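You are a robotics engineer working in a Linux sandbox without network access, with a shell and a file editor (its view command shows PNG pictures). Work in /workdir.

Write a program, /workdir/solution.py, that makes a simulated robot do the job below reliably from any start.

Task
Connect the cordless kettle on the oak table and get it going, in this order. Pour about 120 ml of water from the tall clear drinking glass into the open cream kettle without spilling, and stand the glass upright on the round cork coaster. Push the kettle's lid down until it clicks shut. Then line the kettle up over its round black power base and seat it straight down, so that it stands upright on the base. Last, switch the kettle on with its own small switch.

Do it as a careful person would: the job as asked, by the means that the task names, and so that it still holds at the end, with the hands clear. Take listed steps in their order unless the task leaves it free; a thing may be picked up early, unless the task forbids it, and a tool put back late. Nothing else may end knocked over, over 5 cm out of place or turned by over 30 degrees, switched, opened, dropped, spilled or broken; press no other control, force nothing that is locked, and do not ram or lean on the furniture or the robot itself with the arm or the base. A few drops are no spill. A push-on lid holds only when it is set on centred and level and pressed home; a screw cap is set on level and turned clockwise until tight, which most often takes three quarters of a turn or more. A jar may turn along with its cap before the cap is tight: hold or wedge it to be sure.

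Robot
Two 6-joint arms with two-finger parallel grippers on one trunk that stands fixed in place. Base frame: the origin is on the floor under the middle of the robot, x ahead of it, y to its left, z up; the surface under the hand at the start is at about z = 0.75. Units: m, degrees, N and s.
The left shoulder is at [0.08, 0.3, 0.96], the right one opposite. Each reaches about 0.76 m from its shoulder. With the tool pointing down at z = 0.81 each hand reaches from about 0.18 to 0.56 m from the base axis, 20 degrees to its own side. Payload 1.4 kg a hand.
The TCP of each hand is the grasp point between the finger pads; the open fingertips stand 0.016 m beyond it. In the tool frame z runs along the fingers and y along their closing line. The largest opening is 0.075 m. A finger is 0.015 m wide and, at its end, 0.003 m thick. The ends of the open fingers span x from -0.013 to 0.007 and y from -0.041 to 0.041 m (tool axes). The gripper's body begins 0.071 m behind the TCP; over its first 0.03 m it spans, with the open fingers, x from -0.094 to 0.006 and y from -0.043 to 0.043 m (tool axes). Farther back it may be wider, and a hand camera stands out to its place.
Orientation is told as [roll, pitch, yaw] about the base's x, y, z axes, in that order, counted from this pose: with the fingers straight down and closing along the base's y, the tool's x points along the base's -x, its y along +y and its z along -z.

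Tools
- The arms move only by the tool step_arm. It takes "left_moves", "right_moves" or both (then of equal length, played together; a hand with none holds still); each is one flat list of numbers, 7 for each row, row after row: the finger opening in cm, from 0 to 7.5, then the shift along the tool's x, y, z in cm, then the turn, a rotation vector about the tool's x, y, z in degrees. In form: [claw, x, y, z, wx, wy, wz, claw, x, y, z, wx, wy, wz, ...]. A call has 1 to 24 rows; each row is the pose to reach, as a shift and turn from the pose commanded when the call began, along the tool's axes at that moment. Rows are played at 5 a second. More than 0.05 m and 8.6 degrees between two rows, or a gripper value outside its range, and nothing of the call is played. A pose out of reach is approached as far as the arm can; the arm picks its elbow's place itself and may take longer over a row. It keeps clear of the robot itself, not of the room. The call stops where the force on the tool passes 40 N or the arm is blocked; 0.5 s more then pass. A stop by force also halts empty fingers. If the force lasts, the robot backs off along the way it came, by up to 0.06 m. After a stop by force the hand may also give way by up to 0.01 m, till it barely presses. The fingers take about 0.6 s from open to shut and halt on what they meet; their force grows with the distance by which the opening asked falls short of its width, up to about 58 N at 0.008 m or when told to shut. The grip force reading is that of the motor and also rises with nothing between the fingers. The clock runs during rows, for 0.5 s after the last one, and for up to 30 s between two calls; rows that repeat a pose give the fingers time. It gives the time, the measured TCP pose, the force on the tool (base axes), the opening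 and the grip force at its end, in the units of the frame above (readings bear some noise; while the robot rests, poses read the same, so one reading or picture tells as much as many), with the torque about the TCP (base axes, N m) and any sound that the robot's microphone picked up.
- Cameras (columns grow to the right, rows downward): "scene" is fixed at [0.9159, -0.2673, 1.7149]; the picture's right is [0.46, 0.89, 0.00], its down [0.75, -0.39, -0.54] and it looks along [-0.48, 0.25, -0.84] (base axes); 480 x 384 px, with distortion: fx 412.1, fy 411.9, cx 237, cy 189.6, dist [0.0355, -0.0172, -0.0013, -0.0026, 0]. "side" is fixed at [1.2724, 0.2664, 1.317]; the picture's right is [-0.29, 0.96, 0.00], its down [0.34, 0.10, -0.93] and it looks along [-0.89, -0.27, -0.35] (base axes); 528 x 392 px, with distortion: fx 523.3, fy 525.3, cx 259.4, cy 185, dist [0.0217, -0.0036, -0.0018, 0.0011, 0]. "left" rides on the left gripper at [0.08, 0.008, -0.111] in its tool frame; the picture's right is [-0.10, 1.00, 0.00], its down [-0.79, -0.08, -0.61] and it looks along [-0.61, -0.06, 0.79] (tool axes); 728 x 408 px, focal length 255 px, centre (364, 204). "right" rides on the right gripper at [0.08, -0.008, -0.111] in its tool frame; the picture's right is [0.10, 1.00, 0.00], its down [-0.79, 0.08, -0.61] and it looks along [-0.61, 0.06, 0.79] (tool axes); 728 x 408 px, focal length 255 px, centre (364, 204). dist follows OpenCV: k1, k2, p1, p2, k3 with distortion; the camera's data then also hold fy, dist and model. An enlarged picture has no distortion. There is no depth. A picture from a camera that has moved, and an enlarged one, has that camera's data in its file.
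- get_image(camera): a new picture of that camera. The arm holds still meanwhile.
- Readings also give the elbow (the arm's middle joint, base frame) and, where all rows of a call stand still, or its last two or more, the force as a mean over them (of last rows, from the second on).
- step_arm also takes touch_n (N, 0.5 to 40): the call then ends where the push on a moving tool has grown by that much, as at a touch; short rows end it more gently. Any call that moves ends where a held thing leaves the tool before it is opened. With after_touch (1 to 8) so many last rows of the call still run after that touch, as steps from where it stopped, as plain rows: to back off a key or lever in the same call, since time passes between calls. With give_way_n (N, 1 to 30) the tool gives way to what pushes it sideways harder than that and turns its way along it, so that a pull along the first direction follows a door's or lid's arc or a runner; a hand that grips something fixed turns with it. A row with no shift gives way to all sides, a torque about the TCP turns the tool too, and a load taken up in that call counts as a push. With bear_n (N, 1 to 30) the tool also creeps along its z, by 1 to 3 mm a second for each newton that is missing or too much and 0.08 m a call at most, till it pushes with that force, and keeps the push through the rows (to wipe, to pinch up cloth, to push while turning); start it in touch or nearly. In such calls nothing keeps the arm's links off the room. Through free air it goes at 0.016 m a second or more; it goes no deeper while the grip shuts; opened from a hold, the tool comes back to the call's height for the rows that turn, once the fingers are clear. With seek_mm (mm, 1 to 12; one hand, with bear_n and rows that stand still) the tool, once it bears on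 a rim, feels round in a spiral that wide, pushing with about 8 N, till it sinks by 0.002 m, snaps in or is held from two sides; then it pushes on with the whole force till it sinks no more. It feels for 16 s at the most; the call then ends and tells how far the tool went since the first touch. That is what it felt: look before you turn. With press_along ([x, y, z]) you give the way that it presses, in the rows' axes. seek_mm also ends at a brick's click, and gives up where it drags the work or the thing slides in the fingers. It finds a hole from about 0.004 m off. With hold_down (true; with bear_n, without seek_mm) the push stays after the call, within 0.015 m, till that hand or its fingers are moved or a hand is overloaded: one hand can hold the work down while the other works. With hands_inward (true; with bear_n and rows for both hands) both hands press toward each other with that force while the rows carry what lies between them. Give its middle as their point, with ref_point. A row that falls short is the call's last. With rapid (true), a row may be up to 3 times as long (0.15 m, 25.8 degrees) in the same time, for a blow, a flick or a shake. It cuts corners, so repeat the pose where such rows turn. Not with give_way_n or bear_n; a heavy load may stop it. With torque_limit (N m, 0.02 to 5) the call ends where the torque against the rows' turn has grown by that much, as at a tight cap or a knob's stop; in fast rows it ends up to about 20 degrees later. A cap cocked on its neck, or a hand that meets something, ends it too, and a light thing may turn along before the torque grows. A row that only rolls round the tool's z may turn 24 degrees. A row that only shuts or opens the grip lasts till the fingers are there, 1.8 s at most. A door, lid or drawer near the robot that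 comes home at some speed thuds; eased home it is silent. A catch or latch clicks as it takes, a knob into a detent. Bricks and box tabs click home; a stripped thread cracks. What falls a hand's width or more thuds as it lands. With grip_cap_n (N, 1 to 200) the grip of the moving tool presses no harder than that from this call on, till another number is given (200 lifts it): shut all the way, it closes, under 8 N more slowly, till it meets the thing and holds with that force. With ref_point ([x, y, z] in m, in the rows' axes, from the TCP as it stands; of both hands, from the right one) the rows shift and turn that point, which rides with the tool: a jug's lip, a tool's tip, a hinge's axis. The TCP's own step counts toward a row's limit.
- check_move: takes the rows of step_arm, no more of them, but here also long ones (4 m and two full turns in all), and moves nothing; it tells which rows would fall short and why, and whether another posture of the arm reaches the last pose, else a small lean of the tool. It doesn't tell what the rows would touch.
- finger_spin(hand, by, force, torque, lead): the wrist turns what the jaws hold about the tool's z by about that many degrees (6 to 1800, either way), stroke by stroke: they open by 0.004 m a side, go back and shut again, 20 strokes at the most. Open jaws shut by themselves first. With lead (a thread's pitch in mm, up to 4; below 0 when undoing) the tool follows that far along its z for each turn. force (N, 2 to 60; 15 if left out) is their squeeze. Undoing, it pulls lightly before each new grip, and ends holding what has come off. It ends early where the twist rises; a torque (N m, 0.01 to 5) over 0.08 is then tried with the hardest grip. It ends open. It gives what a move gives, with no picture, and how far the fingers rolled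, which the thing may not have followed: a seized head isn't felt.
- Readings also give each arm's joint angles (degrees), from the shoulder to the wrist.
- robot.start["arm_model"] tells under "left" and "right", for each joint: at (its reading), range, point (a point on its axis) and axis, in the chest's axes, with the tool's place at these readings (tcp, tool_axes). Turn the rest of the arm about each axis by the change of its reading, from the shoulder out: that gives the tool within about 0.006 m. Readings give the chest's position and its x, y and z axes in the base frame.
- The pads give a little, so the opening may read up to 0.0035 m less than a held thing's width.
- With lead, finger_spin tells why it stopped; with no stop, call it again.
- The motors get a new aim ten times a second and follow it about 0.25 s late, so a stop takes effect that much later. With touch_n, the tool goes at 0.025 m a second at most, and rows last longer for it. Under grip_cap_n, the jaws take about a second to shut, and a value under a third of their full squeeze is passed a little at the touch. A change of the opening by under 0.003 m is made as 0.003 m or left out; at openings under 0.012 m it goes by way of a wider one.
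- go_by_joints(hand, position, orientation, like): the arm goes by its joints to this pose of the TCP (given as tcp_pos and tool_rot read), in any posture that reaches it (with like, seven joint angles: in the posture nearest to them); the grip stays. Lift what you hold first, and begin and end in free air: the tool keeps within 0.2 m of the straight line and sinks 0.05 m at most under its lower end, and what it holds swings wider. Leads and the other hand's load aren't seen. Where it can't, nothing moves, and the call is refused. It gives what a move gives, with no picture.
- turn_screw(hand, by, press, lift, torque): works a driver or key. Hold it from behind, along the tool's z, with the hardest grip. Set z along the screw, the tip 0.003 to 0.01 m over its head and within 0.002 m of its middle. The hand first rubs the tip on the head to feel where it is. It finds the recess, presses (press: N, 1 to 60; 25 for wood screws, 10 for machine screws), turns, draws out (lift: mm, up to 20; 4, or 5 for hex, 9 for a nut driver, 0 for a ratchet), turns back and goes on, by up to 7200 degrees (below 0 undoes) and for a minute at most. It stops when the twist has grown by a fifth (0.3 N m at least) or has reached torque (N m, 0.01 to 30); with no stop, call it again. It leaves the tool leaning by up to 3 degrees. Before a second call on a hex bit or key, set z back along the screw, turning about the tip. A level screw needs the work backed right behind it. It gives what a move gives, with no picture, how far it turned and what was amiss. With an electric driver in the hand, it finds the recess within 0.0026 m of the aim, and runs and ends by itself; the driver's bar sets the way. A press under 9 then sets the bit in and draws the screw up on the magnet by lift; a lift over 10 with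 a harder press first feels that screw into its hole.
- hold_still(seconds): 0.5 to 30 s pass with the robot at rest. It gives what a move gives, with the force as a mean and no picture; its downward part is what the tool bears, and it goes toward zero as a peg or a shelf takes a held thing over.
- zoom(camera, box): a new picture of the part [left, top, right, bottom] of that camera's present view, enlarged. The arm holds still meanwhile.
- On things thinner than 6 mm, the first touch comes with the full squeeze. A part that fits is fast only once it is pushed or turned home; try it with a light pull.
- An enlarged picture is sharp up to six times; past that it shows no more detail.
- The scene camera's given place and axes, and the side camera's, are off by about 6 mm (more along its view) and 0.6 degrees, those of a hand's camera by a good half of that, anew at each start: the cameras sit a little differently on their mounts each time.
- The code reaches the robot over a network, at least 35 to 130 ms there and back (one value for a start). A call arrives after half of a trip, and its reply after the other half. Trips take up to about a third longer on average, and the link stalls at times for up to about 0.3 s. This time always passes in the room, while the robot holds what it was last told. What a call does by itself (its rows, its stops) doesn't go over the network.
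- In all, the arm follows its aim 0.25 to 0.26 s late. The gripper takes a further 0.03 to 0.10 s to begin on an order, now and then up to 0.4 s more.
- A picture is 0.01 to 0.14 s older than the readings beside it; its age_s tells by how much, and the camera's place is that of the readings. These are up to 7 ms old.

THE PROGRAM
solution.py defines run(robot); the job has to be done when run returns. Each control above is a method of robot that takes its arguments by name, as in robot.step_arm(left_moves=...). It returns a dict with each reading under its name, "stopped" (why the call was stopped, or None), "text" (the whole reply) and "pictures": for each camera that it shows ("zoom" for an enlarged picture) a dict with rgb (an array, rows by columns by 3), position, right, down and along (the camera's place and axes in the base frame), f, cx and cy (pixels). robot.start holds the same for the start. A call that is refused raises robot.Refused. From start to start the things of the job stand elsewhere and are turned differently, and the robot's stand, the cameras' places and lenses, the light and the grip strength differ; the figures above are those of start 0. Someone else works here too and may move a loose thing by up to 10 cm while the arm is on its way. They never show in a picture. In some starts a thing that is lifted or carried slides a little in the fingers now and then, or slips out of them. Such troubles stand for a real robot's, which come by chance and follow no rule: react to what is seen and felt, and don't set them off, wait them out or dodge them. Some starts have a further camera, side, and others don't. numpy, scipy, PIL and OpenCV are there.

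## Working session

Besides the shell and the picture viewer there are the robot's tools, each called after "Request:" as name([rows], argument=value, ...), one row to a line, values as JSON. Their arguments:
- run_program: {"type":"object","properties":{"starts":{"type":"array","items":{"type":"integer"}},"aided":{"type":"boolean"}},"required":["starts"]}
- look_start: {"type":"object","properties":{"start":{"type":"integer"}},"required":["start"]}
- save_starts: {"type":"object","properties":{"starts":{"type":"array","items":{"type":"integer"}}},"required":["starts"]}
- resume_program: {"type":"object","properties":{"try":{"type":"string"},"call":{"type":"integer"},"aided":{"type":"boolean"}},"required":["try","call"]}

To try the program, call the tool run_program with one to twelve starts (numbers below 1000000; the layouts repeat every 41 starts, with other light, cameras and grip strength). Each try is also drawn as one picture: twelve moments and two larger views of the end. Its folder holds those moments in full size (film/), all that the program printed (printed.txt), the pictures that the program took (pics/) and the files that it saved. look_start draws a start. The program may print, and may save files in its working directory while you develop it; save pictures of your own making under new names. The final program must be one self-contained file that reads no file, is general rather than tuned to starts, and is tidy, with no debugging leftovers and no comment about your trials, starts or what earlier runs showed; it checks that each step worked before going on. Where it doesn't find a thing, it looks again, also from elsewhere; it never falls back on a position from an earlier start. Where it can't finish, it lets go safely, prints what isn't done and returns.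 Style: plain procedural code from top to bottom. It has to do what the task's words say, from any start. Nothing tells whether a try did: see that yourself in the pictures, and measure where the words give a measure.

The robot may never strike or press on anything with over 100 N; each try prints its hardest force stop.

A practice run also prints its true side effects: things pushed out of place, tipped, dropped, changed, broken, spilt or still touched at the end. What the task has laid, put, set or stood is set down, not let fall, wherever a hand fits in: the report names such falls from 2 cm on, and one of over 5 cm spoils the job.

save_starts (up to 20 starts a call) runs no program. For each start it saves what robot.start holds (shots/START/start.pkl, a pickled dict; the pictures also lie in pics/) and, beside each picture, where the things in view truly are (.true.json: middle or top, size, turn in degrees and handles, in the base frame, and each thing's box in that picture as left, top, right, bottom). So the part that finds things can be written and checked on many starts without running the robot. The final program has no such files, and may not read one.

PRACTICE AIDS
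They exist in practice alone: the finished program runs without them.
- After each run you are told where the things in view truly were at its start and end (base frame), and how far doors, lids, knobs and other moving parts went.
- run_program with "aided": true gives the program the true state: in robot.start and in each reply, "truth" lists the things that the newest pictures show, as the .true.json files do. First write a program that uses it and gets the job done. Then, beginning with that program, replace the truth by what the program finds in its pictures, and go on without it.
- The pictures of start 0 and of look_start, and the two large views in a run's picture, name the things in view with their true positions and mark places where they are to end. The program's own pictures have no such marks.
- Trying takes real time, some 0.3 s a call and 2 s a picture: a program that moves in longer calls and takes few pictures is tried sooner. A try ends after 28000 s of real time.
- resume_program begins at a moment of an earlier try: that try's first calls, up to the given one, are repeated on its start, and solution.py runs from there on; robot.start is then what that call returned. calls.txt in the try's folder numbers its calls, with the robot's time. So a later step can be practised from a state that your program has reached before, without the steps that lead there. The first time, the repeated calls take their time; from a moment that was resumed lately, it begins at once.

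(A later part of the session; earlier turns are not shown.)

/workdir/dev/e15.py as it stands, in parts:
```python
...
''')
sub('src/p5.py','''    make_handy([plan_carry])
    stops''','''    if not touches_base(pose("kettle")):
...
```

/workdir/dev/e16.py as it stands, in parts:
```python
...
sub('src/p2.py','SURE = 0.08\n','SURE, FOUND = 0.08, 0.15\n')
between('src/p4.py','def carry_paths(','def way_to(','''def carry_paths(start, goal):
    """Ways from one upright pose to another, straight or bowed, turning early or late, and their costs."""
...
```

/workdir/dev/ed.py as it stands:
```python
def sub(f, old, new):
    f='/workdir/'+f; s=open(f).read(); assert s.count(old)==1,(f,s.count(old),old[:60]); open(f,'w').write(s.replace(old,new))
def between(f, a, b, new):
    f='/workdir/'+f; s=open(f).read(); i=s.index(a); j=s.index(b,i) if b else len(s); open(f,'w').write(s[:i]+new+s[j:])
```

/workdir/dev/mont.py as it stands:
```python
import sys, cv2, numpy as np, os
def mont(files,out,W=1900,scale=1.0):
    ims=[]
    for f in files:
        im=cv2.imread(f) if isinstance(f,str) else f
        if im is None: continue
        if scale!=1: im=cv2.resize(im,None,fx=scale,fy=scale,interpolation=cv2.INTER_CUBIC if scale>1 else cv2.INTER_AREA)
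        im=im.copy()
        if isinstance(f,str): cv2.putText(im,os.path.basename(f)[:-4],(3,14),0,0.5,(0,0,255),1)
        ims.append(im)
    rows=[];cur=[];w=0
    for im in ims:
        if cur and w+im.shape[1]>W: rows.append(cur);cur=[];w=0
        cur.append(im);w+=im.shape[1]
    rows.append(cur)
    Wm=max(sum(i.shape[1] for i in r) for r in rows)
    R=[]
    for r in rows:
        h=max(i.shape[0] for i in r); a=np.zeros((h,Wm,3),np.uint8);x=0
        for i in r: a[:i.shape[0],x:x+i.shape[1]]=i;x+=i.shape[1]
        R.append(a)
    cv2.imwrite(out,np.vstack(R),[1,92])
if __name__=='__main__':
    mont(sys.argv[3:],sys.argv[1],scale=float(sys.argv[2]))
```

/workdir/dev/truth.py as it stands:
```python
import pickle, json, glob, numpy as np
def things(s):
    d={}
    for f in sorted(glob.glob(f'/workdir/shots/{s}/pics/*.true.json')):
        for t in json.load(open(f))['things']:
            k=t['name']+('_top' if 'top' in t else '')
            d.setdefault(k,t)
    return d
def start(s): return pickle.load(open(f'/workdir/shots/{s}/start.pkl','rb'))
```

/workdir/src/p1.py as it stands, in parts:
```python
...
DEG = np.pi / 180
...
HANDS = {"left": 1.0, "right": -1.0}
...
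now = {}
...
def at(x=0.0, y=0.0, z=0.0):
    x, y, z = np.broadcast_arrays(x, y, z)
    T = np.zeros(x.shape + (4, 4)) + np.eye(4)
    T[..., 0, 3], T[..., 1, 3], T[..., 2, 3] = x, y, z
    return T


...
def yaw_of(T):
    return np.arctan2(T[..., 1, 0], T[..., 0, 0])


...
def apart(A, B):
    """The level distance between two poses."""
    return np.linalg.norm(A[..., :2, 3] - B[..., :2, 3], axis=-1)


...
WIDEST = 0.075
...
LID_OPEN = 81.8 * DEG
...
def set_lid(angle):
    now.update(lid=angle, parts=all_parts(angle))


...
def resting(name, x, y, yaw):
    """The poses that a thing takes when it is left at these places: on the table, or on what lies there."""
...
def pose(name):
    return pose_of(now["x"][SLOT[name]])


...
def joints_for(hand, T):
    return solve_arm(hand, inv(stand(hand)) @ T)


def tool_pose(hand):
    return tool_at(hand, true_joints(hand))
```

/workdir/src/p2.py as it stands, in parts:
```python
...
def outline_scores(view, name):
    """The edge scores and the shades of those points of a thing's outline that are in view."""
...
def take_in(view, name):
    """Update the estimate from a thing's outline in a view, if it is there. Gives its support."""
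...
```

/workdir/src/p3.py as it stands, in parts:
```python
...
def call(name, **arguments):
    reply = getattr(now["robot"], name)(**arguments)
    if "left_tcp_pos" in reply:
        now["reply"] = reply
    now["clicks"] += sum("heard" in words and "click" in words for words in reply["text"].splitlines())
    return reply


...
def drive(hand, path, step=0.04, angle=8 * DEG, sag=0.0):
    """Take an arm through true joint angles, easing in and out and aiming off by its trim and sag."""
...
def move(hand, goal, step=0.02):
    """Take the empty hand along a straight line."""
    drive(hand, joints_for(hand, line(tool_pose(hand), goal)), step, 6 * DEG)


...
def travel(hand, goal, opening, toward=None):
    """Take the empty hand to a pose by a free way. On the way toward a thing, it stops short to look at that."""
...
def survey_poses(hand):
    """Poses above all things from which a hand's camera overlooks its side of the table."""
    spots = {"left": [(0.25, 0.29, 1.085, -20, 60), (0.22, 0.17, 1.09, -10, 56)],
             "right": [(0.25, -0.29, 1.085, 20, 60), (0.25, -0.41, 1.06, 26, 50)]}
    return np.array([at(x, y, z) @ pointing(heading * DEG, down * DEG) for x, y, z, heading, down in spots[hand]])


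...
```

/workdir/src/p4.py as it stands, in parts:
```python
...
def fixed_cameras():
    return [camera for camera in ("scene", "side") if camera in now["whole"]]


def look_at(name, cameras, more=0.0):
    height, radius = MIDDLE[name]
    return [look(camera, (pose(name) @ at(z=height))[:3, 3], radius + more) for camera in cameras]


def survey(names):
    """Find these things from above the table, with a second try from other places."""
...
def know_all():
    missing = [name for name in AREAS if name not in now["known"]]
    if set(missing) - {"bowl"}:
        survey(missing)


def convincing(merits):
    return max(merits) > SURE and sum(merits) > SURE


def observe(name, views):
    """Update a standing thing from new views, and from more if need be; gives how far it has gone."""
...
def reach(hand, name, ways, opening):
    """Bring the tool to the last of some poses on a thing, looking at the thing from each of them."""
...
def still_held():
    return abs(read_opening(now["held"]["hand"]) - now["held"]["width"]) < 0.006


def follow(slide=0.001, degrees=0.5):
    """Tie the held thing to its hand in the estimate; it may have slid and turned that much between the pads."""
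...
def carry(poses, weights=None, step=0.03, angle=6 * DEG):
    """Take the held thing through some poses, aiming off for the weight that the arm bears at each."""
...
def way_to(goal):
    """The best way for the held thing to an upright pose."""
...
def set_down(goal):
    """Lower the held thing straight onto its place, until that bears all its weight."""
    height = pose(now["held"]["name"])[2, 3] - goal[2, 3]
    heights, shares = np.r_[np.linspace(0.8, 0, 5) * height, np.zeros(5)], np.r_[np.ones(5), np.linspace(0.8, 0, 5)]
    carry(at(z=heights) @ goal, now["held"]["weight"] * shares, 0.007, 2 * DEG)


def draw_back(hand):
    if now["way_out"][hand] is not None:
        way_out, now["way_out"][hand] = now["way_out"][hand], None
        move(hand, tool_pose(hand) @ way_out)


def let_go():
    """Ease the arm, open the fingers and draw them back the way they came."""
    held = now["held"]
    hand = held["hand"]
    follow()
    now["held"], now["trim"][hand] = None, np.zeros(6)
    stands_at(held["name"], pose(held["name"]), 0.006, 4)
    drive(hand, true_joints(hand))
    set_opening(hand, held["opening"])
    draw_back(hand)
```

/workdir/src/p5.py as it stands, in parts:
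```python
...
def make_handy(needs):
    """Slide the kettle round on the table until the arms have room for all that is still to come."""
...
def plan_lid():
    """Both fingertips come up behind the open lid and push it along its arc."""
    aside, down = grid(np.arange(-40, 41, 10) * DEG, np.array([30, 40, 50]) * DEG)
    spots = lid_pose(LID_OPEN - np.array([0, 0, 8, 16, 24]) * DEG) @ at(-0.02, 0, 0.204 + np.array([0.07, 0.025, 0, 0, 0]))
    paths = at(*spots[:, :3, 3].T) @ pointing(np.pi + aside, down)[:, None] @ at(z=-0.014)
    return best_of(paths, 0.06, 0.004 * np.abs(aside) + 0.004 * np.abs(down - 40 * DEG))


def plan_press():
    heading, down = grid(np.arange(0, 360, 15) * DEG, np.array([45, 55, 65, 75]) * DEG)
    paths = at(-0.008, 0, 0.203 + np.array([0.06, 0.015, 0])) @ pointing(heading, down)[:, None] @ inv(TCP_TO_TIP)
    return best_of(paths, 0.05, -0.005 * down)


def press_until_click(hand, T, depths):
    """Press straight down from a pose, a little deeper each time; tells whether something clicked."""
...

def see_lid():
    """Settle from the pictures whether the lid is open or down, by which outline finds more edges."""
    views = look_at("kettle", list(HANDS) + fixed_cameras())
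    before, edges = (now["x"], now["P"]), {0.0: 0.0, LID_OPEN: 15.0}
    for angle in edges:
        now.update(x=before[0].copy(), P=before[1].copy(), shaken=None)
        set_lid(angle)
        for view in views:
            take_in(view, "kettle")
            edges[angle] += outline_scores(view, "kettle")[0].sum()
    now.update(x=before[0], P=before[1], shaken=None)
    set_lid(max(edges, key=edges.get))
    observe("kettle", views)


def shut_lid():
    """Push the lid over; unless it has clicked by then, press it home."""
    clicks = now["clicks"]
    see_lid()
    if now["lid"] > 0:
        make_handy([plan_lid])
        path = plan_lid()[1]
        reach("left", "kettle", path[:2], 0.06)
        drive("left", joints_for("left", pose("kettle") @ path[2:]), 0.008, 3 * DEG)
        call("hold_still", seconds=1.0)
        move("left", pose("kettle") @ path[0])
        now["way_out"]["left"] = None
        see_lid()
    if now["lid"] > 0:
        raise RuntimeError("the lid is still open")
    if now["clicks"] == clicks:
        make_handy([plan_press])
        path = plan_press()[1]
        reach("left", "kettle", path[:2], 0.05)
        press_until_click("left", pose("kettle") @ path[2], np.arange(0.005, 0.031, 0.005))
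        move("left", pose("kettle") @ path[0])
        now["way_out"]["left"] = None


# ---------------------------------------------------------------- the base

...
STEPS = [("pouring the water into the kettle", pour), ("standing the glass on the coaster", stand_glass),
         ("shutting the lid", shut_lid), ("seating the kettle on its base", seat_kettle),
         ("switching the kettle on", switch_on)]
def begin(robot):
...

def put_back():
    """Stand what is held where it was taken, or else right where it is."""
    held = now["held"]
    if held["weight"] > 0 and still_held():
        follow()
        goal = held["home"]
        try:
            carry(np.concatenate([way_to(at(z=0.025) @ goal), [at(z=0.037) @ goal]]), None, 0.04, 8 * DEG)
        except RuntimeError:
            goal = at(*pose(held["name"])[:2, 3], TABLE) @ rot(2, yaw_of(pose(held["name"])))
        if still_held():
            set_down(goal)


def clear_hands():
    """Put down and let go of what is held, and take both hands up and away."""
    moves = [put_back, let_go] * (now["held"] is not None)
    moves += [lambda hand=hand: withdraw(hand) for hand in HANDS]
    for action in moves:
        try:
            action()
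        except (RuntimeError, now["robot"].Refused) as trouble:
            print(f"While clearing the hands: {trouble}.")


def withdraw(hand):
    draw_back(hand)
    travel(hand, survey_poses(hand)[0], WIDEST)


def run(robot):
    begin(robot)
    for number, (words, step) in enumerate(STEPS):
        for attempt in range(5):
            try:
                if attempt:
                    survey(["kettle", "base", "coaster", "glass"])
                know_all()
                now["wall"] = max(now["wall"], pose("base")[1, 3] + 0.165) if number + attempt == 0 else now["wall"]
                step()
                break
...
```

```bash
cd /workdir; cat src/p3.py; cat dev/harness.py; cat dev/x_mix.py
```

```text
# ---------------------------------------------------------------- clearance

BULK = {"glass": (GLASS_RADIUS, GLASS_HEIGHT), "coaster": (0.05, COASTER_HEIGHT),
        "base": (0.091, BASE_RIM), "bowl": (0.046, 0.095)}
CENTRE = {"glass": (0, 0, 0.06), "kettle": (0.01, 0, 0.09)}
SHELL = {"glass": rings(*[(GLASS_RADIUS, z) for z in np.linspace(0, GLASS_HEIGHT, 7)], count=8),
         "kettle": np.vstack([rings((0.079, 0), (0.076, 0.06), (0.069, 0.12), (0.061, 0.196), count=14),
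                              HANDLE_PATH + [HANDLE_RADIUS, 0, 0], [(-0.076, 0, 0.19)],
                              place(SWITCH, np.array([(0.014, -0.012, 0), (0.014, 0.012, 0)]))])}


def from_cylinder(points, radius, low, high):
    out = np.hypot(points[..., 0], points[..., 1]) - radius
    over = np.maximum(low - points[..., 2], points[..., 2] - high)
    return np.hypot(np.maximum(out, 0), np.maximum(over, 0)) + np.minimum(np.maximum(out, over), 0)


def from_segment(points, a, b):
    a, b = np.array(a), np.array(b)
    share = np.clip((points - a) @ (b - a) / np.sum((b - a) ** 2), 0, 1)
    return np.linalg.norm(points - a - share[..., None] * (b - a), axis=-1)


def from_thing(name, T, points):
    points = place(inv(T), points)
    if name != "kettle":
        return from_cylinder(points, BULK[name][0], 0, BULK[name][1])
    on_lid = place(inv(lid_pose(now["lid"])), points)
    gaps = [from_cylinder(points, np.interp(points[..., 2], [0.03, 0.196], [0.078, 0.06]), 0, KETTLE_HEIGHT),
            from_segment(points, (-0.05, 0, 0.183), (-0.064, 0, 0.188)) - 0.012,
            from_segment(points, SWITCH[:3, 3] * [0.6, 0.6, 1], SWITCH[:3, 3]) - 0.013,
            np.maximum(from_cylinder(on_lid, 0.0585, 0.192, 0.204), -0.042 - on_lid[..., 0]),
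            from_cylinder(on_lid + [0.011, 0, 0], 0.013, 0.2, 0.226)]
    bends = HANDLE_PATH[[0, 2, 4, 5, 7, 9]]
    return np.min(gaps + [from_segment(points, a, b) - HANDLE_RADIUS for a, b in zip(bends, bends[1:])], 0)


def from_arm(hand, q, points):
    _, elbow, wrist, tool = [stand(hand) @ T for T in links(hand, q)]
    hub, palm, camera = place(tool, np.array([(-0.0442, 0, -0.1664), (-0.0442, 0, -0.07), (0.087, 0, -0.119)]))
    shoulder, elbow, wrist, tool = [T[:3, 3] for T in (arm_root(hand), elbow, wrist, tool)]
    limbs = [(shoulder, elbow, 0.055), (elbow, wrist, 0.05), (wrist, hub, 0.06),
             (hub, palm, 0.07), (palm, tool, 0.05), (palm, camera, 0.03)]
    return np.min([from_segment(points, a, b) - radius for a, b, radius in limbs], 0)


def from_room(hand, points):
    """Distance from the trunk, the wall with its plugs, the table's crowded ends and the other arm."""
    x, y, z = np.moveaxis(points, -1, 0)
    wall, other = now["wall"], other_hand(hand)
    return np.min([np.maximum(x - 0.166, z - 0.857), np.hypot(x - 0.01, y) - 0.045,
                   from_cylinder(np.stack([x - 0.06, np.abs(y) - 0.3, z], -1), 0.064, 0.8, 0.995),
                   wall - y, from_segment(points, (0.3, wall - 0.015, 0.89), (0.8, wall - 0.015, 0.89)) - 0.03,
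                   np.max([y + 0.49, z - 0.97, 0.27 - x], 0), np.max([0.7 - x, z - 0.9, 0.05 - y], 0),
                   from_arm(other, true_joints(other), points)], 0)


def other_hand(hand):
    return "left" if hand == "right" else "right"


def margin(hand, q, opening, touching=None, grip=None, weight=0.0):
    """The least room that an arm has at true joint angles, to things and to its joints' ends.

    The fingers may touch the thing named. With a grip, the tool's pose on it, that thing rides along.
    """
    tool = tool_at(hand, q)
    centres, radii = arm_balls(hand, q)
    fingers = place(tool, np.vstack([finger_points(opening, side) for side in (-1, 1)]))
    points = np.concatenate([centres[..., 2:, :], fingers], -2)
    radii = np.r_[radii[2:], np.zeros(fingers.shape[-2])]
    gaps = [points[..., 2] - TABLE - radii]
    if grip is not None:
        points = np.concatenate([points, place(tool @ inv(grip), SHELL[touching])], -2)
        radii = np.r_[radii, np.zeros(len(SHELL[touching]))]
    gaps.append(from_room(hand, points) - radii)
    for name in now["known"]:
        if name != touching:
            gaps.append(from_thing(name, pose(name), points) - radii)
        elif grip is None:
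            gaps.append(from_thing(name, pose(name), points[..., radii > 0, :]) - radii[radii > 0])
    turns = joint_room(q - joint_zeros(hand))
    if weight:
        turns = np.minimum(turns, joint_room(q - joint_zeros(hand) - weight * sag_of(hand, q, touching, grip)))
    for shunned in now["shunned"][hand]:
        turns = np.minimum(turns, np.linalg.norm(q - shunned, axis=-1) - 12 * DEG)
    return np.minimum(np.concatenate(gaps, -1).min(-1), 0.008 + 0.2 * turns)


def sag_of(hand, q, name, grip):
    return sag_per_newton(hand, q, place(inv(grip), np.array([CENTRE[name]]))[0])


def sinkage(hand, poses, name, grip, weight):
    """How far the tool trails its aim when it carries a thing at these poses."""
    q = joints_for(hand, poses @ grip)
    lag = tool_at(hand, q - weight * sag_of(hand, q, name, grip)) - tool_at(hand, q)
    return np.linalg.norm(lag[..., :3, 3], axis=-1)


def room_at(hand, poses, *how):
    return margin(hand, joints_for(hand, poses), *how)


def supposing(name, T, plan, *arguments):
    """What a plan gives if a thing stood at T."""
    kept, now["x"] = now["x"], now["x"].copy()
    now["x"][SLOT[name]] = six_of(T)
    result = plan(*arguments)
    now["x"] = kept
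    return result


def rate(hand, paths, *how):
    """A merit for each path of tool poses, which grows with its room; -1 where it is too tight."""
    room = np.concatenate([room_at(hand, part, *how) for part in np.array_split(paths, len(paths) // 100 + 1)])
    merit = np.minimum(room.min(1), 0.015) + 0.2 * np.minimum(room, 0.04).mean(1)
    return np.where(room.min(1) > 0.003, merit, -1)


# ---------------------------------------------------------------- moving

FINGERS_DOWN = np.diag([-1.0, 1.0, -1.0])


def call(name, **arguments):
    reply = getattr(now["robot"], name)(**arguments)
    if "left_tcp_pos" in reply:
        now["reply"] = reply
    now["clicks"] += sum("heard" in words and "click" in words for words in reply["text"].splitlines())
    return reply


def read_pose(hand):
    T = at(*now["reply"][hand + "_tcp_pos"])
    T[:3, :3] = Rotation.from_euler("xyz", now["reply"][hand + "_tool_rot"], True).as_matrix() @ FINGERS_DOWN
    return T


def play(hand, aims):
    """Send commanded poses as the rows of one call."""
    first = now["aim"][hand]
    rows = [np.r_[100 * now["opening"][hand], 100 * (inv(first) @ T)[:3, 3], turn_between(first, T) / DEG]
            for T in aims]
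    reply = call("step_arm", **{hand + "_moves": np.concatenate(rows).tolist()})
    now["aim"][hand] = aims[-1]
    if reply["stopped"]:
        now["aim"][hand], now["trim"][hand] = read_pose(hand), np.zeros(6)
        take_up_aim(hand)
        raise RuntimeError(f"the {hand} arm stopped: {reply['stopped']}")
    return "would meet" not in reply["text"]


def set_opening(hand, opening):
    now["opening"][hand] = opening
    play(hand, [now["aim"][hand]])


def drive(hand, path, step=0.04, angle=8 * DEG, sag=0.0):
    """Take an arm through true joint angles, easing in and out and aiming off by its trim and sag."""
    path = np.atleast_2d(path)
    now["wanted"][hand] = path[-1]
    path = np.vstack([solve_arm(hand, now["aim"][hand]), path - joint_zeros(hand) + now["trim"][hand] - sag])
    fine = np.linspace(0, len(path) - 1, 20 * len(path))
    path = np.array([np.interp(fine, np.arange(len(path)), column) for column in path.T]).T
    poses = links(hand, path)[3]
    steps = inv(poses[:-1]) @ poses[1:]
    rows = np.r_[0, np.cumsum(np.maximum(np.linalg.norm(steps[:, :3, 3], axis=1) / step,
                                         Rotation.from_matrix(steps[:, :3, :3]).magnitude() / angle))]
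    calls = int(rows[-1] / 22) + 1
    count = int(rows[-1] / calls) + 3
    speeds = np.minimum(np.minimum(np.arange(count) + 1, count - np.arange(count)), 3)
    for done in range(calls):
        marks = (done + np.cumsum(speeds) / speeds.sum()) * rows[-1] / calls
        free = play(hand, links(hand, np.array([np.interp(marks, rows, column) for column in path.T]).T)[3])
    if not free and np.linalg.norm(tool_at(hand, now["wanted"][hand]) - tool_pose(hand), axis=0)[3] > 0.02:
        now["shunned"][hand].append(now["wanted"][hand])
        take_up_aim(hand)
        raise RuntimeError(f"the {hand} arm comes too near to the robot")


def move(hand, goal, step=0.02):
    """Take the empty hand along a straight line."""
    drive(hand, joints_for(hand, line(tool_pose(hand), goal)), step, 6 * DEG)


def learn_trim(hand):
    """From now on aim off by what the last move has fallen short; gives that shortfall at the TCP."""
    lacking = now["wanted"][hand] - true_joints(hand)
    now["trim"][hand] = now["trim"][hand] + np.clip(lacking, -2.5 * DEG, 2.5 * DEG)
    return np.linalg.norm(tool_at(hand, now["wanted"][hand])[:3, 3] - tool_pose(hand)[:3, 3])


def take_up_aim(hand):
    """Make sure that the pose which the robot holds as commanded is the one that is noted here."""
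    T, q, held = read_pose(hand), read_joints(hand), now["held"]
    if holds(hand) and still_held():
        T = links(hand, np.clip(q - held["weight"] * sag_of(hand, q, held["name"], held["grip"]), LOWEST, HIGHEST))[3]
    turns = Rotation.from_matrix(T[:3, :3] @ FINGERS_DOWN).as_euler("xyz", True)
    call("go_by_joints", hand=hand, position=T[:3, 3].tolist(), orientation=turns.tolist(),
         like=list(now["reply"][hand + "_joint angles"]))
    now["aim"][hand] = T


def route(hand, nodes):
    """The cheapest way by straight joint moves from the first node to the second; tight spots cost dearly."""
    opening = max(now["opening"][hand], read_opening(hand))
    room = margin(hand, nodes, opening)
    least = min(0.015, room[:2].min() - 0.003)
    nodes = nodes[room >= least]
    a, b = np.triu_indices(len(nodes), 1)
    shares = np.linspace(0, 1, 18)[:, None]
    between = nodes[a, None] + shares * (nodes[b] - nodes[a])[:, None]
    room = np.concatenate([margin(hand, part, opening) for part in np.array_split(between, len(a) // 100 + 1)])
    lengths = np.linalg.norm((nodes[b] - nodes[a]) * [1, 1, 1, 0.5, 0.5, 0.3], axis=1)
    costs = np.zeros((len(nodes), len(nodes)))
    costs[a, b] = (room.min(1) >= least) * (0.1 + lengths * (1 + np.mean((0.04 / np.maximum(room, 0.008)) ** 2, 1)))
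    next_node = dijkstra(costs, directed=False, indices=1, return_predecessors=True)[1]
    order = [0]
    while order[-1] > 1 or len(order) == 1:
        order.append(next_node[order[-1]])
    return nodes[order[1:]] if order[-1] == 1 else None


def travel(hand, goal, opening, toward=None):
    """Take the empty hand to a pose by a free way. On the way toward a thing, it stops short to look at that."""
    for _ in range(2):
        present, wanted = [margin(hand, true_joints(hand), width) for width in (read_opening(hand), opening)]
        if present < 0.002 or wanted < min(0.01, present - 0.002):
            back_off(hand, opening)
    now["opening"][hand], now["trim"][hand] = opening, np.zeros(6)
    ends = np.array([tool_pose(hand), goal])
    nearby = [at(z=up) @ ends @ at(z=-back) for up, back in ((0, 0), (0.06, 0), (0, 0.06), (0.08, 0.06), (0.16, 0.04))]
    poses = np.concatenate(nearby + [survey_poses(hand)])
    x, y, z, heading, down = np.random.default_rng(0).uniform(
        (0.2, -0.1, 1.0, -1.6, 0.2), (0.55, 0.42, 1.25, 0.8, 1.2), (30, 5)).T
    aloft = at(x, y * HANDS[hand], z) @ pointing(heading * HANDS[hand], down)
    for nodes in (poses, np.concatenate([poses, aloft])):
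        way = route(hand, joints_for(hand, nodes))
        if way is not None:
            break
    else:
        raise RuntimeError(f"the {hand} arm finds no free way")
    for start, q in zip([true_joints(hand), *way], way):
        leg = np.linspace(start, q, 30)
        near = np.linalg.norm(tool_at(hand, leg)[:, :3, 3] - goal[:3, 3], axis=1) < 0.11
        if toward and near.any():
            drive(hand, leg[near.argmax()])
            look_again(hand, toward)
            toward = None
        drive(hand, q)
    if np.linalg.norm(read_pose(hand)[:3, 3] - now["aim"][hand][:3, 3]) > 0.02:
        take_up_aim(hand)
        drive(hand, way[-1])


def back_off(hand, opening):
    """Draw the hand some centimetres away from what it is at, to where its fingers can take this opening."""
    T = tool_pose(hand)
    level = unit(T[:3, 2] * [1, 1, 0])
    ways = [-T[:3, 2], -level, (0, 0, 1), unit([0, 0, 1] - level), unit([0, 0, 2.5] - level)]
    poses = at(*np.moveaxis(np.array(ways)[:, None] * np.linspace(0.012, 0.06, 5)[:, None], -1, 0)) @ T
    room = room_at(hand, poses, read_opening(hand))
    merit = 4 * np.minimum(room, 0.012).mean(1) + np.minimum(room[:, -1], 0.02)
    move(hand, poses[np.argmax(merit + np.minimum(room_at(hand, poses[:, -1], opening), 0.03)), -1])


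def survey_poses(hand):
    """Poses above all things from which a hand's camera overlooks its side of the table."""
    spots = {"left": [(0.25, 0.29, 1.085, -20, 60), (0.22, 0.17, 1.09, -10, 56)],
             "right": [(0.25, -0.29, 1.085, 20, 60), (0.25, -0.41, 1.06, 26, 50)]}
    return np.array([at(x, y, z) @ pointing(heading * DEG, down * DEG) for x, y, z, heading, down in spots[hand]])


def rise(hand):
    """Lift a hand straight up from where it starts, tipping it no more than its wrist needs."""
    T = tool_pose(hand)
    for height in (T[2, 3] + 0.07, 1.02):
        poses = at(*T[:2, 3], height) @ pointing(0, np.arange(90, 50, -3) * DEG)
        move(hand, poses[np.argmax(joint_room(joints_for(hand, poses)) > 0)], 0.04)
    take_up_aim(hand)
    drive(hand, joints_for(hand, survey_poses(hand)[0]))


# ======== development harness (not part of the final program)
import pickle, time, traceback, zlib
np.set_printoptions(precision=3, suppress=True, linewidth=200)
H = dict(log=[], truth={}, t0=time.time(), n=0)
TN = {'kettle': 'kettle', 'base': 'kettle base', 'coaster': 'coaster', 'glass': 'tall glass', 'bowl': 'sugar bowl'}
def note_truth(r):
    for t in r.get("truth") or []:
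        H["truth"][t["name"] + ("_top" if "top" in t else "")] = dict(t, n=H['n'])
def slim(r):
    r = {k: v for k, v in r.items() if k != 'truth'}
    if r.get('pictures'):
        r['pictures'] = {c: dict(p, rgb=cv2.imencode('.png', np.asarray(p['rgb'], np.uint8))[1].tobytes()) for c, p in r['pictures'].items()}
    return r
class Spy:
    def __init__(s, robot):
        s.r = robot; s.start = robot.start; s.Refused = robot.Refused; note_truth(robot.start)
        H['log'].append(dict(name='start', kw={}, r=slim(robot.start), truth=dict(H['truth'])))
    def __getattr__(s, name):
        def f(**kw):
            r = getattr(s.r, name)(**kw); H['n'] += 1; note_truth(r)
            H['log'].append(dict(name=name, kw=kw, r=slim(r), truth=dict(H['truth']), aim=dict(now.get('aim', {})), wanted=dict(now.get('wanted', {})),
                state={k: (now[k].copy() if hasattr(now[k], 'copy') else now[k]) for k in ('x', 'P', 'known', 'lid', 'held') if k in now} if r.get('pictures') else dict(x=now['x'].copy())))
            odd = [l for l in r['text'].split('\n') if l.startswith('heard') or 'out of reach' in l]
            if odd or r.get('stopped'): say('!!', r.get('stopped') or '', odd)
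            return r
        return f
TR = []
def say(*a): TR.append('#%d %.0fs ' % (H['n'], now['reply']['time']) + ' '.join(map(str, a)))
def terr(name):
    t = H['truth'].get(TN[name])
    if t is None or name not in now['known']: return ''
    c = (pose(name) @ (at(0.0315, 0, 0.1) if name == 'kettle' else at(z=0.088 * (name == 'glass'))))[:3, 3]
    return 'est %s y%.0f t%.1f | true err %s foot %.3f y%.0f t%.1f age %d' % (pose(name)[:3, 3], yaw_of(pose(name)) / DEG, tilt_of(pose(name)) / DEG, ((c - t['centre'])[:2] * 1000).round(), t['foot_top_z'][0], t['yaw'], t['tilt'], H['n'] - t['n'])
MER = []
def wrapf(fn, show):
    f = globals()[fn]
    def g(*a, **k):
        if fn in ('observe', 'observe_held', 'find', 'see_lid'): del MER[:]
        try: r = f(*a, **k)
        except Exception as e: say(fn, 'RAISED', repr(e)[:150], ' '.join(MER) if fn[0] == 'o' else ''); raise
        t = show(r, *a)
        if t is not None: say(fn, t)
        return r
    globals()[fn] = g
def gr(): g = now['held']['grip']; return 'grip %s down %.1f roll %.1f w %.4f' % ((g[:3, 3] * 1000).round(), -np.arcsin(g[2, 2]) / DEG, np.arcsin(g[2, 1]) / DEG, read_opening(now['held']['hand']))
wrapf('take_in', lambda r, v, n: MER.append('%s:%.2f' % (v['camera'][:2], r)) if n != 'fingers' else None)
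wrapf('find', lambda r, n, *a: '%s %s %s %s' % (n, r, ' '.join(MER[-8:]), terr(n)))
wrapf('observe', lambda r, n, *a: '%s %.0fmm %s %s' % (n, r * 1000, ' '.join(MER[:5]), terr(n)))
wrapf('observe_held', lambda r, *a: '%s %s %s' % (' '.join(MER), gr(), terr(now['held']['name'])))
wrapf('see_lid', lambda r, *a: '%.0f' % (now['lid'] / DEG))
wrapf('grasp', lambda r, h, n, *a: '%s %s %s' % (h, n, gr()))
wrapf('let_go', lambda r: '')
wrapf('learn_trim', lambda r, h: '%.0fmm %s' % (r * 1000, (now['trim'][h] / DEG).round(1)))
wrapf('water_level', lambda r, v, *a: '%s %.1f clear %.2f' % (v['camera'], r[0] * 1000, r[1]))
wrapf('tip_glass', lambda r, *a: '%s tipped %.1f predicted %.1f' % ((np.array(a) / DEG).round(1), now['tipped'] / DEG, 1000 * now['level']))
wrapf('level_in_hand', lambda r, *a: '%.1f (expected %.1f)' % (1000 * r, 1000 * a[0]))
wrapf('rim_between_fingers', lambda r, *a: 'grip %.0f clear %.2f' % (1000 * (now['held']['grip'][2, 3] + GLASS_HEIGHT - r[0]), r[1]) if r[1] > 0.12 else None)
wrapf('lamp_is_lit', lambda r: str(r))
wrapf('carry', lambda r, *a: 'W %.1f lag %.0fmm %s' % (now['held']['weight'], 1000 * np.linalg.norm(read_pose(now['held']['hand'])[:3, 3] - now['aim'][now['held']['hand']][:3, 3]), terr(now['held']['name'])))
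wrapf('press_until_click', lambda r, *a: str(r))
real_run = run
def run(robot):
    try: real_run(Spy(robot))
    except Exception: traceback.print_exc(file=__import__('sys').stdout)
    finally:
        pickle.dump(H['log'], open('log.pkl', 'wb')); open('trace.txt', 'w').write('\n'.join(TR) + '\n'); print('calls', H['n'], 'sim', now['reply']['time'], 'real %.0f cpu %.0f' % (time.time() - H['t0'], time.process_time()))


# dev only: hide the side camera, shift estimates as if things had been moved, drop the kettle once
DEV = {}
real_begin, real_carry = begin, carry
def begin(robot):
    real_begin(robot)
    rng = DEV['rng'] = np.random.default_rng(int(np.asarray(robot.start["pictures"]["scene"]["rgb"], float).sum()) + 1)
    DEV['side'] = rng.random() < 0.35
    if not DEV['side']: now["whole"].pop("side", None)
    DEV['move'] = rng.choice(['take_glass', 'take_glass', 'make_handy', 'stand_glass', 'seat_kettle', 'shut_lid', 'seat_kettle2'])
    DEV['drop'] = rng.choice([0.15, 0.125, 0.10, 0.08, 0.06, 0, 0])
    print('dev', DEV['side'], DEV['move'], DEV['drop'])
def shifting(fn, key, name):
    def g(*a):
        if DEV['move'] == key:
            DEV['move'] = None
            for _ in range(100):
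                ang, d = DEV['rng'].uniform(0, 6.28), DEV['rng'].uniform(0.04, 0.09)
                T = at(d * np.cos(ang), d * np.sin(ang)) @ pose(name); R = dict(kettle=0.1, base=0.09, glass=0.035, coaster=0.05, bowl=0.05)
                if all(apart(T, pose(o)) > R[o] + R[name] for o in now['known'] - {name}) and 0.3 < T[0, 3] < 0.66: break
            now["x"] = now["x"].copy(); now["x"][SLOT[name]][:2] = T[:2, 3]; print('dev shift', name, '%.0f mm %.0f deg' % (1000 * d, ang / DEG))
        return fn(*a)
    return g
take_glass = shifting(take_glass, 'take_glass', 'glass')
make_handy = shifting(make_handy, 'make_handy', 'kettle')
STEPS[1] = (STEPS[1][0], shifting(stand_glass, 'stand_glass', 'coaster'))
STEPS[2] = (STEPS[2][0], shifting(shut_lid, 'shut_lid', 'kettle'))
STEPS[3] = (STEPS[3][0], shifting(shifting(seat_kettle, 'seat_kettle', 'base'), 'seat_kettle2', 'kettle'))
def carry(poses, weights=None, step=0.03, angle=6 * DEG):
    if step == 0.045 and DEV['drop']:
        want, DEV['drop'] = DEV['drop'], 0
        poses = np.asarray(poses); fine = np.concatenate([line(a, b, 0.004) for a, b in zip(poses, poses[1:])])
        k = np.argmax(apart(fine, pose("base")) < want)
        real_carry(fine[:k + 1], weights, step, angle)
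        set_opening("left", 0.045); call("hold_still", seconds=1.0); set_opening("left", 0.0)
        now["aim"]["left"], now["trim"]["left"] = read_pose("left"), np.zeros(6); take_up_aim("left")
        raise RuntimeError("dev drop")
    return real_carry(poses, weights, step, angle)
```

```bash
cd /workdir; d=runs/029_start8; ls $d; cat $d/printed.txt; grep -nE "see_lid|RAISED|!!|press_until|find|grasp|let_go" $d/trace.txt | cut -c1-170 | tail -30
```

```text
calls.txt
film
film.png
log.pkl
pics
printed.txt
solution.py
trace.txt
dev False shut_lid 0.1
Poured about 123 ml.
dev shift kettle 77 mm 101 deg
Trouble with seating the kettle on its base: the kettle is not where it was.
Trouble with seating the kettle on its base: dev drop.
All steps are done.
calls 237 sim 351.0 real 1154 cpu 73
2:#15 14s find base True sc:0.00 sc:0.36 le:0.36 ri:0.42 ri:0.42 est [0.55  0.313 0.75 ] y-0 t0.0 | true err [5. 0.] foot 0.750 y65 t0.0 age 0
3:#15 14s find coaster True sc:0.42 sc:0.00 le:0.05 ri:0.31 ri:0.20 est [ 0.579 -0.296  0.75 ] y0 t0.0 | true err [-2. -1.] foot 0.750 y-94 t0.0 age 0
4:#15 14s find bowl True sc:0.58 sc:0.00 le:0.27 ri:0.53 ri:0.49 est [ 0.43 -0.31  0.75] y-0 t0.0 | true err [ 0. -0.] foot 0.750 y90 t0.0 age 0
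5:#15 14s find glass True le:-0.05 sc:0.35 sc:0.25 le:-0.05 ri:-0.19 ri:0.15 sc:0.35 sc:0.25 est [ 0.486 -0.117  0.75 ] y-0 t0.0 | true err [0. 0.] foot 0.750 y-151 t0.0 
7:#18 14s see_lid 82
16:#30 51s grasp left kettle grip [122.  -1. 107.] down 30.2 roll 0.2 w 0.0229
18:#34 60s let_go 
27:#51 82s grasp right glass grip [  1.  -0. 100.] down 24.2 roll 0.1 w 0.0588
72:#112 188s let_go 
75:#118 192s find kettle True le:0.00 ri:0.33 sc:0.21 est [0.46  0.053 0.75 ] y91 t0.0 | true err [3. 5.] foot 0.750 y91 t0.0 age 0
77:#118 192s see_lid 0
83:#134 212s press_until_click False
85:#141 219s find kettle False ri:-0.51 sc:-0.44 ri:-0.02 le:-0.05 sc:0.19 le:-0.05 ri:-0.02 sc:0.19 est [0.458 0.056 0.75 ] y89 t0.0 | true err [1. 3.] foot 0.746 y90 t3
86:#141 219s observe RAISED RuntimeError('the kettle is not where it was') le:-0.06 ri:-0.03 sc:0.19 sc:0.19 le:-0.29 ri:-0.01 le:0.00 ri:-0.51 sc:-0.44 ri:-0.02 le:-0.05
87:#142 219s !!  ['heard: click']
88:#150 241s find kettle True le:0.22 ri:0.37 ri:0.37 sc:0.23 sc:0.26 est [0.462 0.053 0.75 ] y93 t0.0 | true err [3. 5.] foot 0.750 y93 t0.0 age 0
89:#150 241s find base True le:0.34 ri:0.35 ri:0.35 sc:0.00 sc:0.38 est [0.549 0.318 0.75 ] y-0 t0.0 | true err [4. 5.] foot 0.750 y65 t0.0 age 0
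90:#150 241s find coaster True le:0.46 ri:0.22 ri:0.29 sc:0.37 sc:0.00 est [ 0.581 -0.29   0.75 ] y0 t0.0 | true err [-0.  5.] foot 0.750 y-94 t0.0 age 0
91:#150 241s find glass True le:-0.24 sc:-0.11 sc:0.00 le:-0.18 ri:0.21 ri:0.32 sc:-0.07 sc:0.00 est [ 0.575 -0.291  0.756] y-59 t0.0 | true err [-2.  5.] foot 0.756 y125
100:#166 263s grasp left kettle grip [ 78.   3. 135.] down 51.8 roll -1.4 w 0.0202
104:#174 275s carry RAISED RuntimeError('dev drop') 
105:#177 280s let_go 
106:#186 288s find kettle True le:0.12 ri:0.31 ri:0.37 sc:0.00 sc:0.35 est [0.546 0.216 0.769] y-180 t17.1 | true err [7. 5.] foot 0.732 y-178 t17.0 age 0
107:#186 288s find base True ri:0.00 sc:0.00 sc:0.32 ri:-0.13 ri:-0.07 le:-0.30 sc:0.00 sc:-0.47 est [0.553 0.317 0.75 ] y-0 t0.0 | true err [8. 4.] foot 0.750 y64 t0.0 a
108:#186 288s find coaster True le:0.46 ri:0.22 ri:0.31 sc:0.41 sc:0.00 est [ 0.583 -0.29   0.75 ] y0 t0.0 | true err [2. 5.] foot 0.750 y-94 t0.0 age 0
109:#186 288s find glass True le:-0.17 sc:-0.12 sc:0.00 le:-0.16 ri:0.22 ri:0.33 sc:-0.10 sc:0.00 est [ 0.577 -0.292  0.756] y-59 t0.0 | true err [0. 4.] foot 0.756 y125 
118:#201 309s grasp left kettle grip [ 67.   0. 139.] down 49.9 roll -0.0 w 0.0202
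133:#219 330s let_go 
142:#233 343s !!  ['heard: click']
143:#233 344s press_until_click True
```

```bash
cd /workdir/dev; cat > e17.py <<'EOF'
from ed import *
between('src/p5.py', 'def see_lid():', '# ---------------------------------------------------------------- the base', '''def see_lid():
    """Settle from the pictures whether the lid is open or down, by which outline finds more edges."""
    for _ in range(3):
        views = look_at("kettle", list(HANDS) + fixed_cameras())
        x, P, lid = now["x"], now["P"], now["lid"]
        edges, seen = {0.0: 0.0, LID_OPEN: 15.0}, False
        for angle in edges:
            now.update(x=x.copy(), P=P.copy(), shaken=None)
            set_lid(angle)
            merits = []
            for view in views:
                merits.append(take_in(view, "kettle"))
                edges[angle] += outline_scores(view, "kettle")[0].sum()
            seen = seen or convincing(merits)
        now.update(x=x, P=P, shaken=None)
        set_lid(max(edges, key=edges.get) if seen else lid)
        if observe("kettle", views) < 0.015 and seen:
            return
    raise RuntimeError("the lid is not clearly to be seen")


def shut_lid():
    """Push the lid over; unless it has clicked by then, press it home."""
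    clicks = now["clicks"]
    see_lid()
    if now["lid"] > 0:
        make_handy([plan_lid])
        path = plan_lid()[1]
        reach("left", "kettle", path[:2], 0.06)
        drive("left", joints_for("left", pose("kettle") @ path[2:]), 0.008, 3 * DEG)
        call("hold_still", seconds=1.0)
        leave("left", pose("kettle") @ path[0])
        see_lid()
    if now["lid"] == 0 and now["clicks"] == clicks:
        make_handy([plan_press])
        path = plan_press()[1]
        reach("left", "kettle", path[:2], 0.05)
        press_until_click("left", pose("kettle") @ path[2], np.arange(0.005, 0.031, 0.005))
        leave("left", pose("kettle") @ path[0])
        see_lid()
    if now["lid"] > 0:
        raise RuntimeError("the lid is still open")


''')
sub('src/p5.py', '''    move("left", pose("kettle") @ path[0])
    now["way_out"]["left"] = None
    if not lamp''', '''    leave("left", pose("kettle") @ path[0])
    if not lamp''')
between('src/p4.py', 'def draw_back(hand):', 'def let_go', '''def leave(hand, T):
    now["way_out"][hand] = None
    move(hand, T)


def draw_back(hand):
    if now["way_out"][hand] is not None:
        leave(hand, tool_pose(hand) @ now["way_out"][hand])


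''')
between('src/p5.py', 'def put_back():', None, '''def put_back():
    """Stand what is held where it was taken; or right where it is, if that is near or there is no way."""
    held = now["held"]
    if held["weight"] > 0 and still_held():
        follow()
        here, goal = pose(held["name"]), held["home"]
        try:
            if apart(here, goal) > 0.03:
                carry(np.concatenate([way_to(at(z=0.025) @ goal), [at(z=0.037) @ goal]]), None, 0.04, 8 * DEG)
        except RuntimeError as trouble:
            print(f"The {held['name']} cannot be taken back: {trouble}.")
        if still_held():
            here = pose(held["name"])
            set_down(resting(held["name"], here[0, 3], here[1, 3], yaw_of(here)))


def withdraw(hand):
    draw_back(hand)
    travel(hand, survey_poses(hand)[0], WIDEST)


def clear_hands():
    """Put down and let go of what is held, and take both hands up and away."""
    actions = [(put_back,), (let_go,)] if now["held"] else []
    for action, *arguments in actions + [(withdraw, hand) for hand in HANDS]:
        try:
            action(*arguments)
        except (RuntimeError, now["robot"].Refused) as trouble:
            print(f"Trouble with clearing the hands: {trouble}.")


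def run(robot):
    begin(robot)
    for number, (words, step) in enumerate(STEPS):
        for attempt in range(5):
            try:
                if attempt:
                    survey(["kettle", "base", "coaster", "glass"])
                know_all()
                step()
                break
            except (RuntimeError, robot.Refused) as trouble:
                print(f"Trouble with {words}: {trouble}.")
                clear_hands()
        else:
            print("Not done: " + "; ".join(words for words, _ in STEPS[number:]) + ".")
            return
    clear_hands()
    print("All steps are done.")
''')
sub('src/p4.py', '''        survey(missing)

''', '''        survey(missing)
        now["wall"] = max(now["wall"], pose("base")[1, 3] + 0.165)

''')
EOF
python e17.py; cat fk.py | head -40; cat fall.sh
```

```text
import lib
exec(open('fake.py').read().replace('from lib import *',''),lib.__dict__)
import sys
for n in map(int,sys.argv[1:]): lib.dry(n)
#!/bin/bash
cd /workdir/dev; export OMP_NUM_THREADS=1 OPENBLAS_NUM_THREADS=1
(python fk.py $(seq 0 19) > ../v/f1.txt 2>&1 &  python fk.py $(seq 20 39) > ../v/f2.txt 2>&1; wait); cat ../v/f1.txt ../v/f2.txt | sed 's/\[122 ml.\] //; s/ calls.*//' | cut -c1-200
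```

```bash
cd /workdir; d=runs/029_start4; cat $d/printed.txt; grep -nE "RAISED|!!|find kettle|grasp|let_go" $d/trace.txt | cut -c1-190 | tail -24; sed -n 1,60p dev/lib.py
```

```text
dev True stand_glass 0.08
Poured about 117 ml.
dev shift coaster 65 mm 226 deg
Trouble with seating the kettle on its base: dev drop.
Trouble with seating the kettle on its base: the kettle has been moved.
Trouble with seating the kettle on its base: the fingers have missed the kettle.
Trouble with seating the kettle on its base: the fingers have missed the kettle.
Trouble with seating the kettle on its base: the fingers have missed the kettle.
Not done: seating the kettle on its base; switching the kettle on.
calls 313 sim 494.5 real 1248 cpu 153
101:#186 244s find kettle True si:0.34 le:0.25 ri:0.21 ri:0.15 sc:-0.03 sc:0.03 si:0.36 si:0.35 est [0.474 0.275 0.781] y-124 t25.5 | true err [ 1. -3.] foot 0.715 y-123 t25.0 age 0
106:#191 280s !!  ['left hand out of reach, approached as far as the arm can: row 6 (row 6: joint 4 at its end (1 is at the shoulder); short by 0.015 m and 6.0 degrees)']
108:#195 284s !!  ['left hand out of reach, approached as far as the arm can: row 2 (row 2: joint 4 at its end (1 is at the shoulder); short by 0.013 m and 4.0 degrees)']
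113:#203 291s find kettle True ri:0.00 le:0.00 sc:-0.44 si:-0.41 le:0.24 ri:0.17 sc:-0.15 si:0.30 est [0.461 0.274 0.78 ] y-110 t24.7 | true err [ 2. -4.] foot 0.716 y-110 t25.0 age 0
115:#205 310s !!  ['left hand out of reach, approached as far as the arm can: row 11 (row 11: joint 4 at its end (1 is at the shoulder); short by 0.016 m and 8.0 degrees)']
116:#217 321s find kettle True si:-0.24 sc:0.10 sc:0.11 le:0.23 ri:0.23 ri:0.21 si:0.32 si:0.32 est [0.459 0.273 0.778] y-107 t22.1 | true err [ 3. -5.] foot 0.719 y-107 t22.0 age 0
121:#222 336s !!  ['left hand out of reach, approached as far as the arm can: row 6 (row 6: joint 4 at its end (1 is at the shoulder); short by 0.016 m and 8.0 degrees)']
123:#226 341s !!  ['left hand out of reach, approached as far as the arm can: row 2 (row 2: joint 4 at its end (1 is at the shoulder); short by 0.013 m and 5.0 degrees)']
128:#234 349s find kettle True ri:0.01 le:-0.47 sc:-0.62 si:-0.53 le:0.27 ri:0.28 sc:-0.05 si:0.30 est [0.457 0.275 0.778] y-107 t22.7 | true err [ 1. -3.] foot 0.722 y-106 t23.0 age 0
131:#238 375s grasp RAISED RuntimeError('the fingers have missed the kettle') 
132:#241 381s let_go 
133:#242 381s !!  ['left hand out of reach, approached as far as the arm can: row 7 (row 7: joint 4 at its end (1 is at the shoulder); short by 0.01 m and 3.0 degrees)']
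134:#254 390s find kettle True si:-0.22 sc:0.05 sc:0.07 le:0.23 ri:0.25 ri:0.27 si:0.31 si:0.33 est [0.458 0.269 0.776] y-102 t20.4 | true err [ 2. -5.] foot 0.721 y-102 t21.0 age 0
139:#259 406s !!  ['left hand out of reach, approached as far as the arm can: row 5 (row 5: joint 4 at its end (1 is at the shoulder); short by 0.012 m and 6.0 degrees)']
141:#263 410s !!  ['left hand out of reach, approached as far as the arm can: row 3 (row 3: joint 4 at its end (1 is at the shoulder); short by 0.023 m and 8.0 degrees)']
148:#272 428s grasp RAISED RuntimeError('the fingers have missed the kettle') 
149:#275 435s let_go 
150:#276 435s !!  ['left hand out of reach, approached as far as the arm can: row 5 (row 5: joint 4 at its end (1 is at the shoulder); short by 0.015 m and 4.0 degrees)']
151:#288 444s find kettle True si:0.32 sc:0.02 sc:0.05 le:0.25 ri:0.27 ri:0.29 si:0.32 si:0.32 est [0.456 0.27  0.775] y-101 t20.2 | true err [ 1. -4.] foot 0.722 y-101 t20.0 age 0
156:#293 458s !!  ['left hand out of reach, approached as far as the arm can: row 5 (row 5: joint 4 at its end (1 is at the shoulder); short by 0.017 m and 8.0 degrees)']
158:#297 462s !!  ['left hand out of reach, approached as far as the arm can: row 2 (row 2: joint 4 at its end (1 is at the shoulder); short by 0.003 m and 1.0 degrees)']
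165:#306 481s grasp RAISED RuntimeError('the fingers have missed the kettle') 
166:#309 488s let_go 
167:#310 488s !!  ['left hand out of reach, approached as far as the arm can: row 5 (row 5: joint 4 at its end (1 is at the shoulder); short by 0.029 m and 6.0 degrees)']
import sys,glob; sys.path.insert(0,'/workdir/dev')
from truth import things,start
from mont import mont
for f in sorted(glob.glob('/workdir/src/p[0-9].py')): exec(compile(open(f).read(),f,'exec'))
import pickle,time
np.set_printoptions(precision=3,suppress=True,linewidth=200)
TN={'kettle':'kettle','base':'kettle base','coaster':'coaster','glass':'tall glass','bowl':'sugar bowl'}
def tpose(th,name):
    t=th[TN[name]]; T=at(*t['centre'][:2],t['foot_top_z'][0])
    return T@rot(2,t['yaw']*DEG)@at(-0.0315) if name=='kettle' else T
def draw(view,names=None,scale=1):
    im=view['rgb'].astype(np.uint8)[:,:,::-1].copy(); im[view['free']==0]=im[view['free']==0]//2+np.array([60,0,0],np.uint8)
    im=cv2.resize(im,None,fx=scale,fy=scale,interpolation=cv2.INTER_CUBIC)
    for n in (now['known'] if names is None else names):
        uv,nn,s,_,_=trace(view,n)
        if len(uv)<2: continue
        sc,fr=[a[0] for a in edge_scores(view,uv[None],nn,s,1.2)]
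        for u,c,f in zip(uv,sc,fr):
            if f: cv2.circle(im,tuple(np.round(((u+.5)*scale-.5)*16).astype(int)),18,(0,255,0) if c>0.4 else (0,0,255),-1,shift=4)
    return im
def load(run,s='*'):
    f=glob.glob('/workdir/runs/%03d_start%s/log.pkl'%(run,s))[0]; log=pickle.load(open(f,'rb')); rep=None
    for l in log:
        if 'left_tcp_pos' in l['r']: rep=l['r']
        l['reply']=rep
    return log
def pic(p): return dict(p,rgb=cv2.imdecode(np.frombuffer(p['rgb'],np.uint8),1))
def view_of(l,c=None):
    now['reply']=l['reply']; k=c or list(l['r']['pictures'])[0]
    return make_view(c or l['kw']['camera'],pic(l['r']['pictures'][k]))
def bgr(v): return v['rgb'].astype(np.uint8)[:,:,::-1].copy()

def runs(run): return sorted(int(f.split('start')[1].split('/')[0]) for f in glob.glob('/workdir/runs/%03d_start*/log.pkl'%run))
def err(th,n,T):
    E=inv(tpose(th,n))@T; return np.linalg.norm(E[:2,3])*1000,six_of(E)[5]/DEG
```

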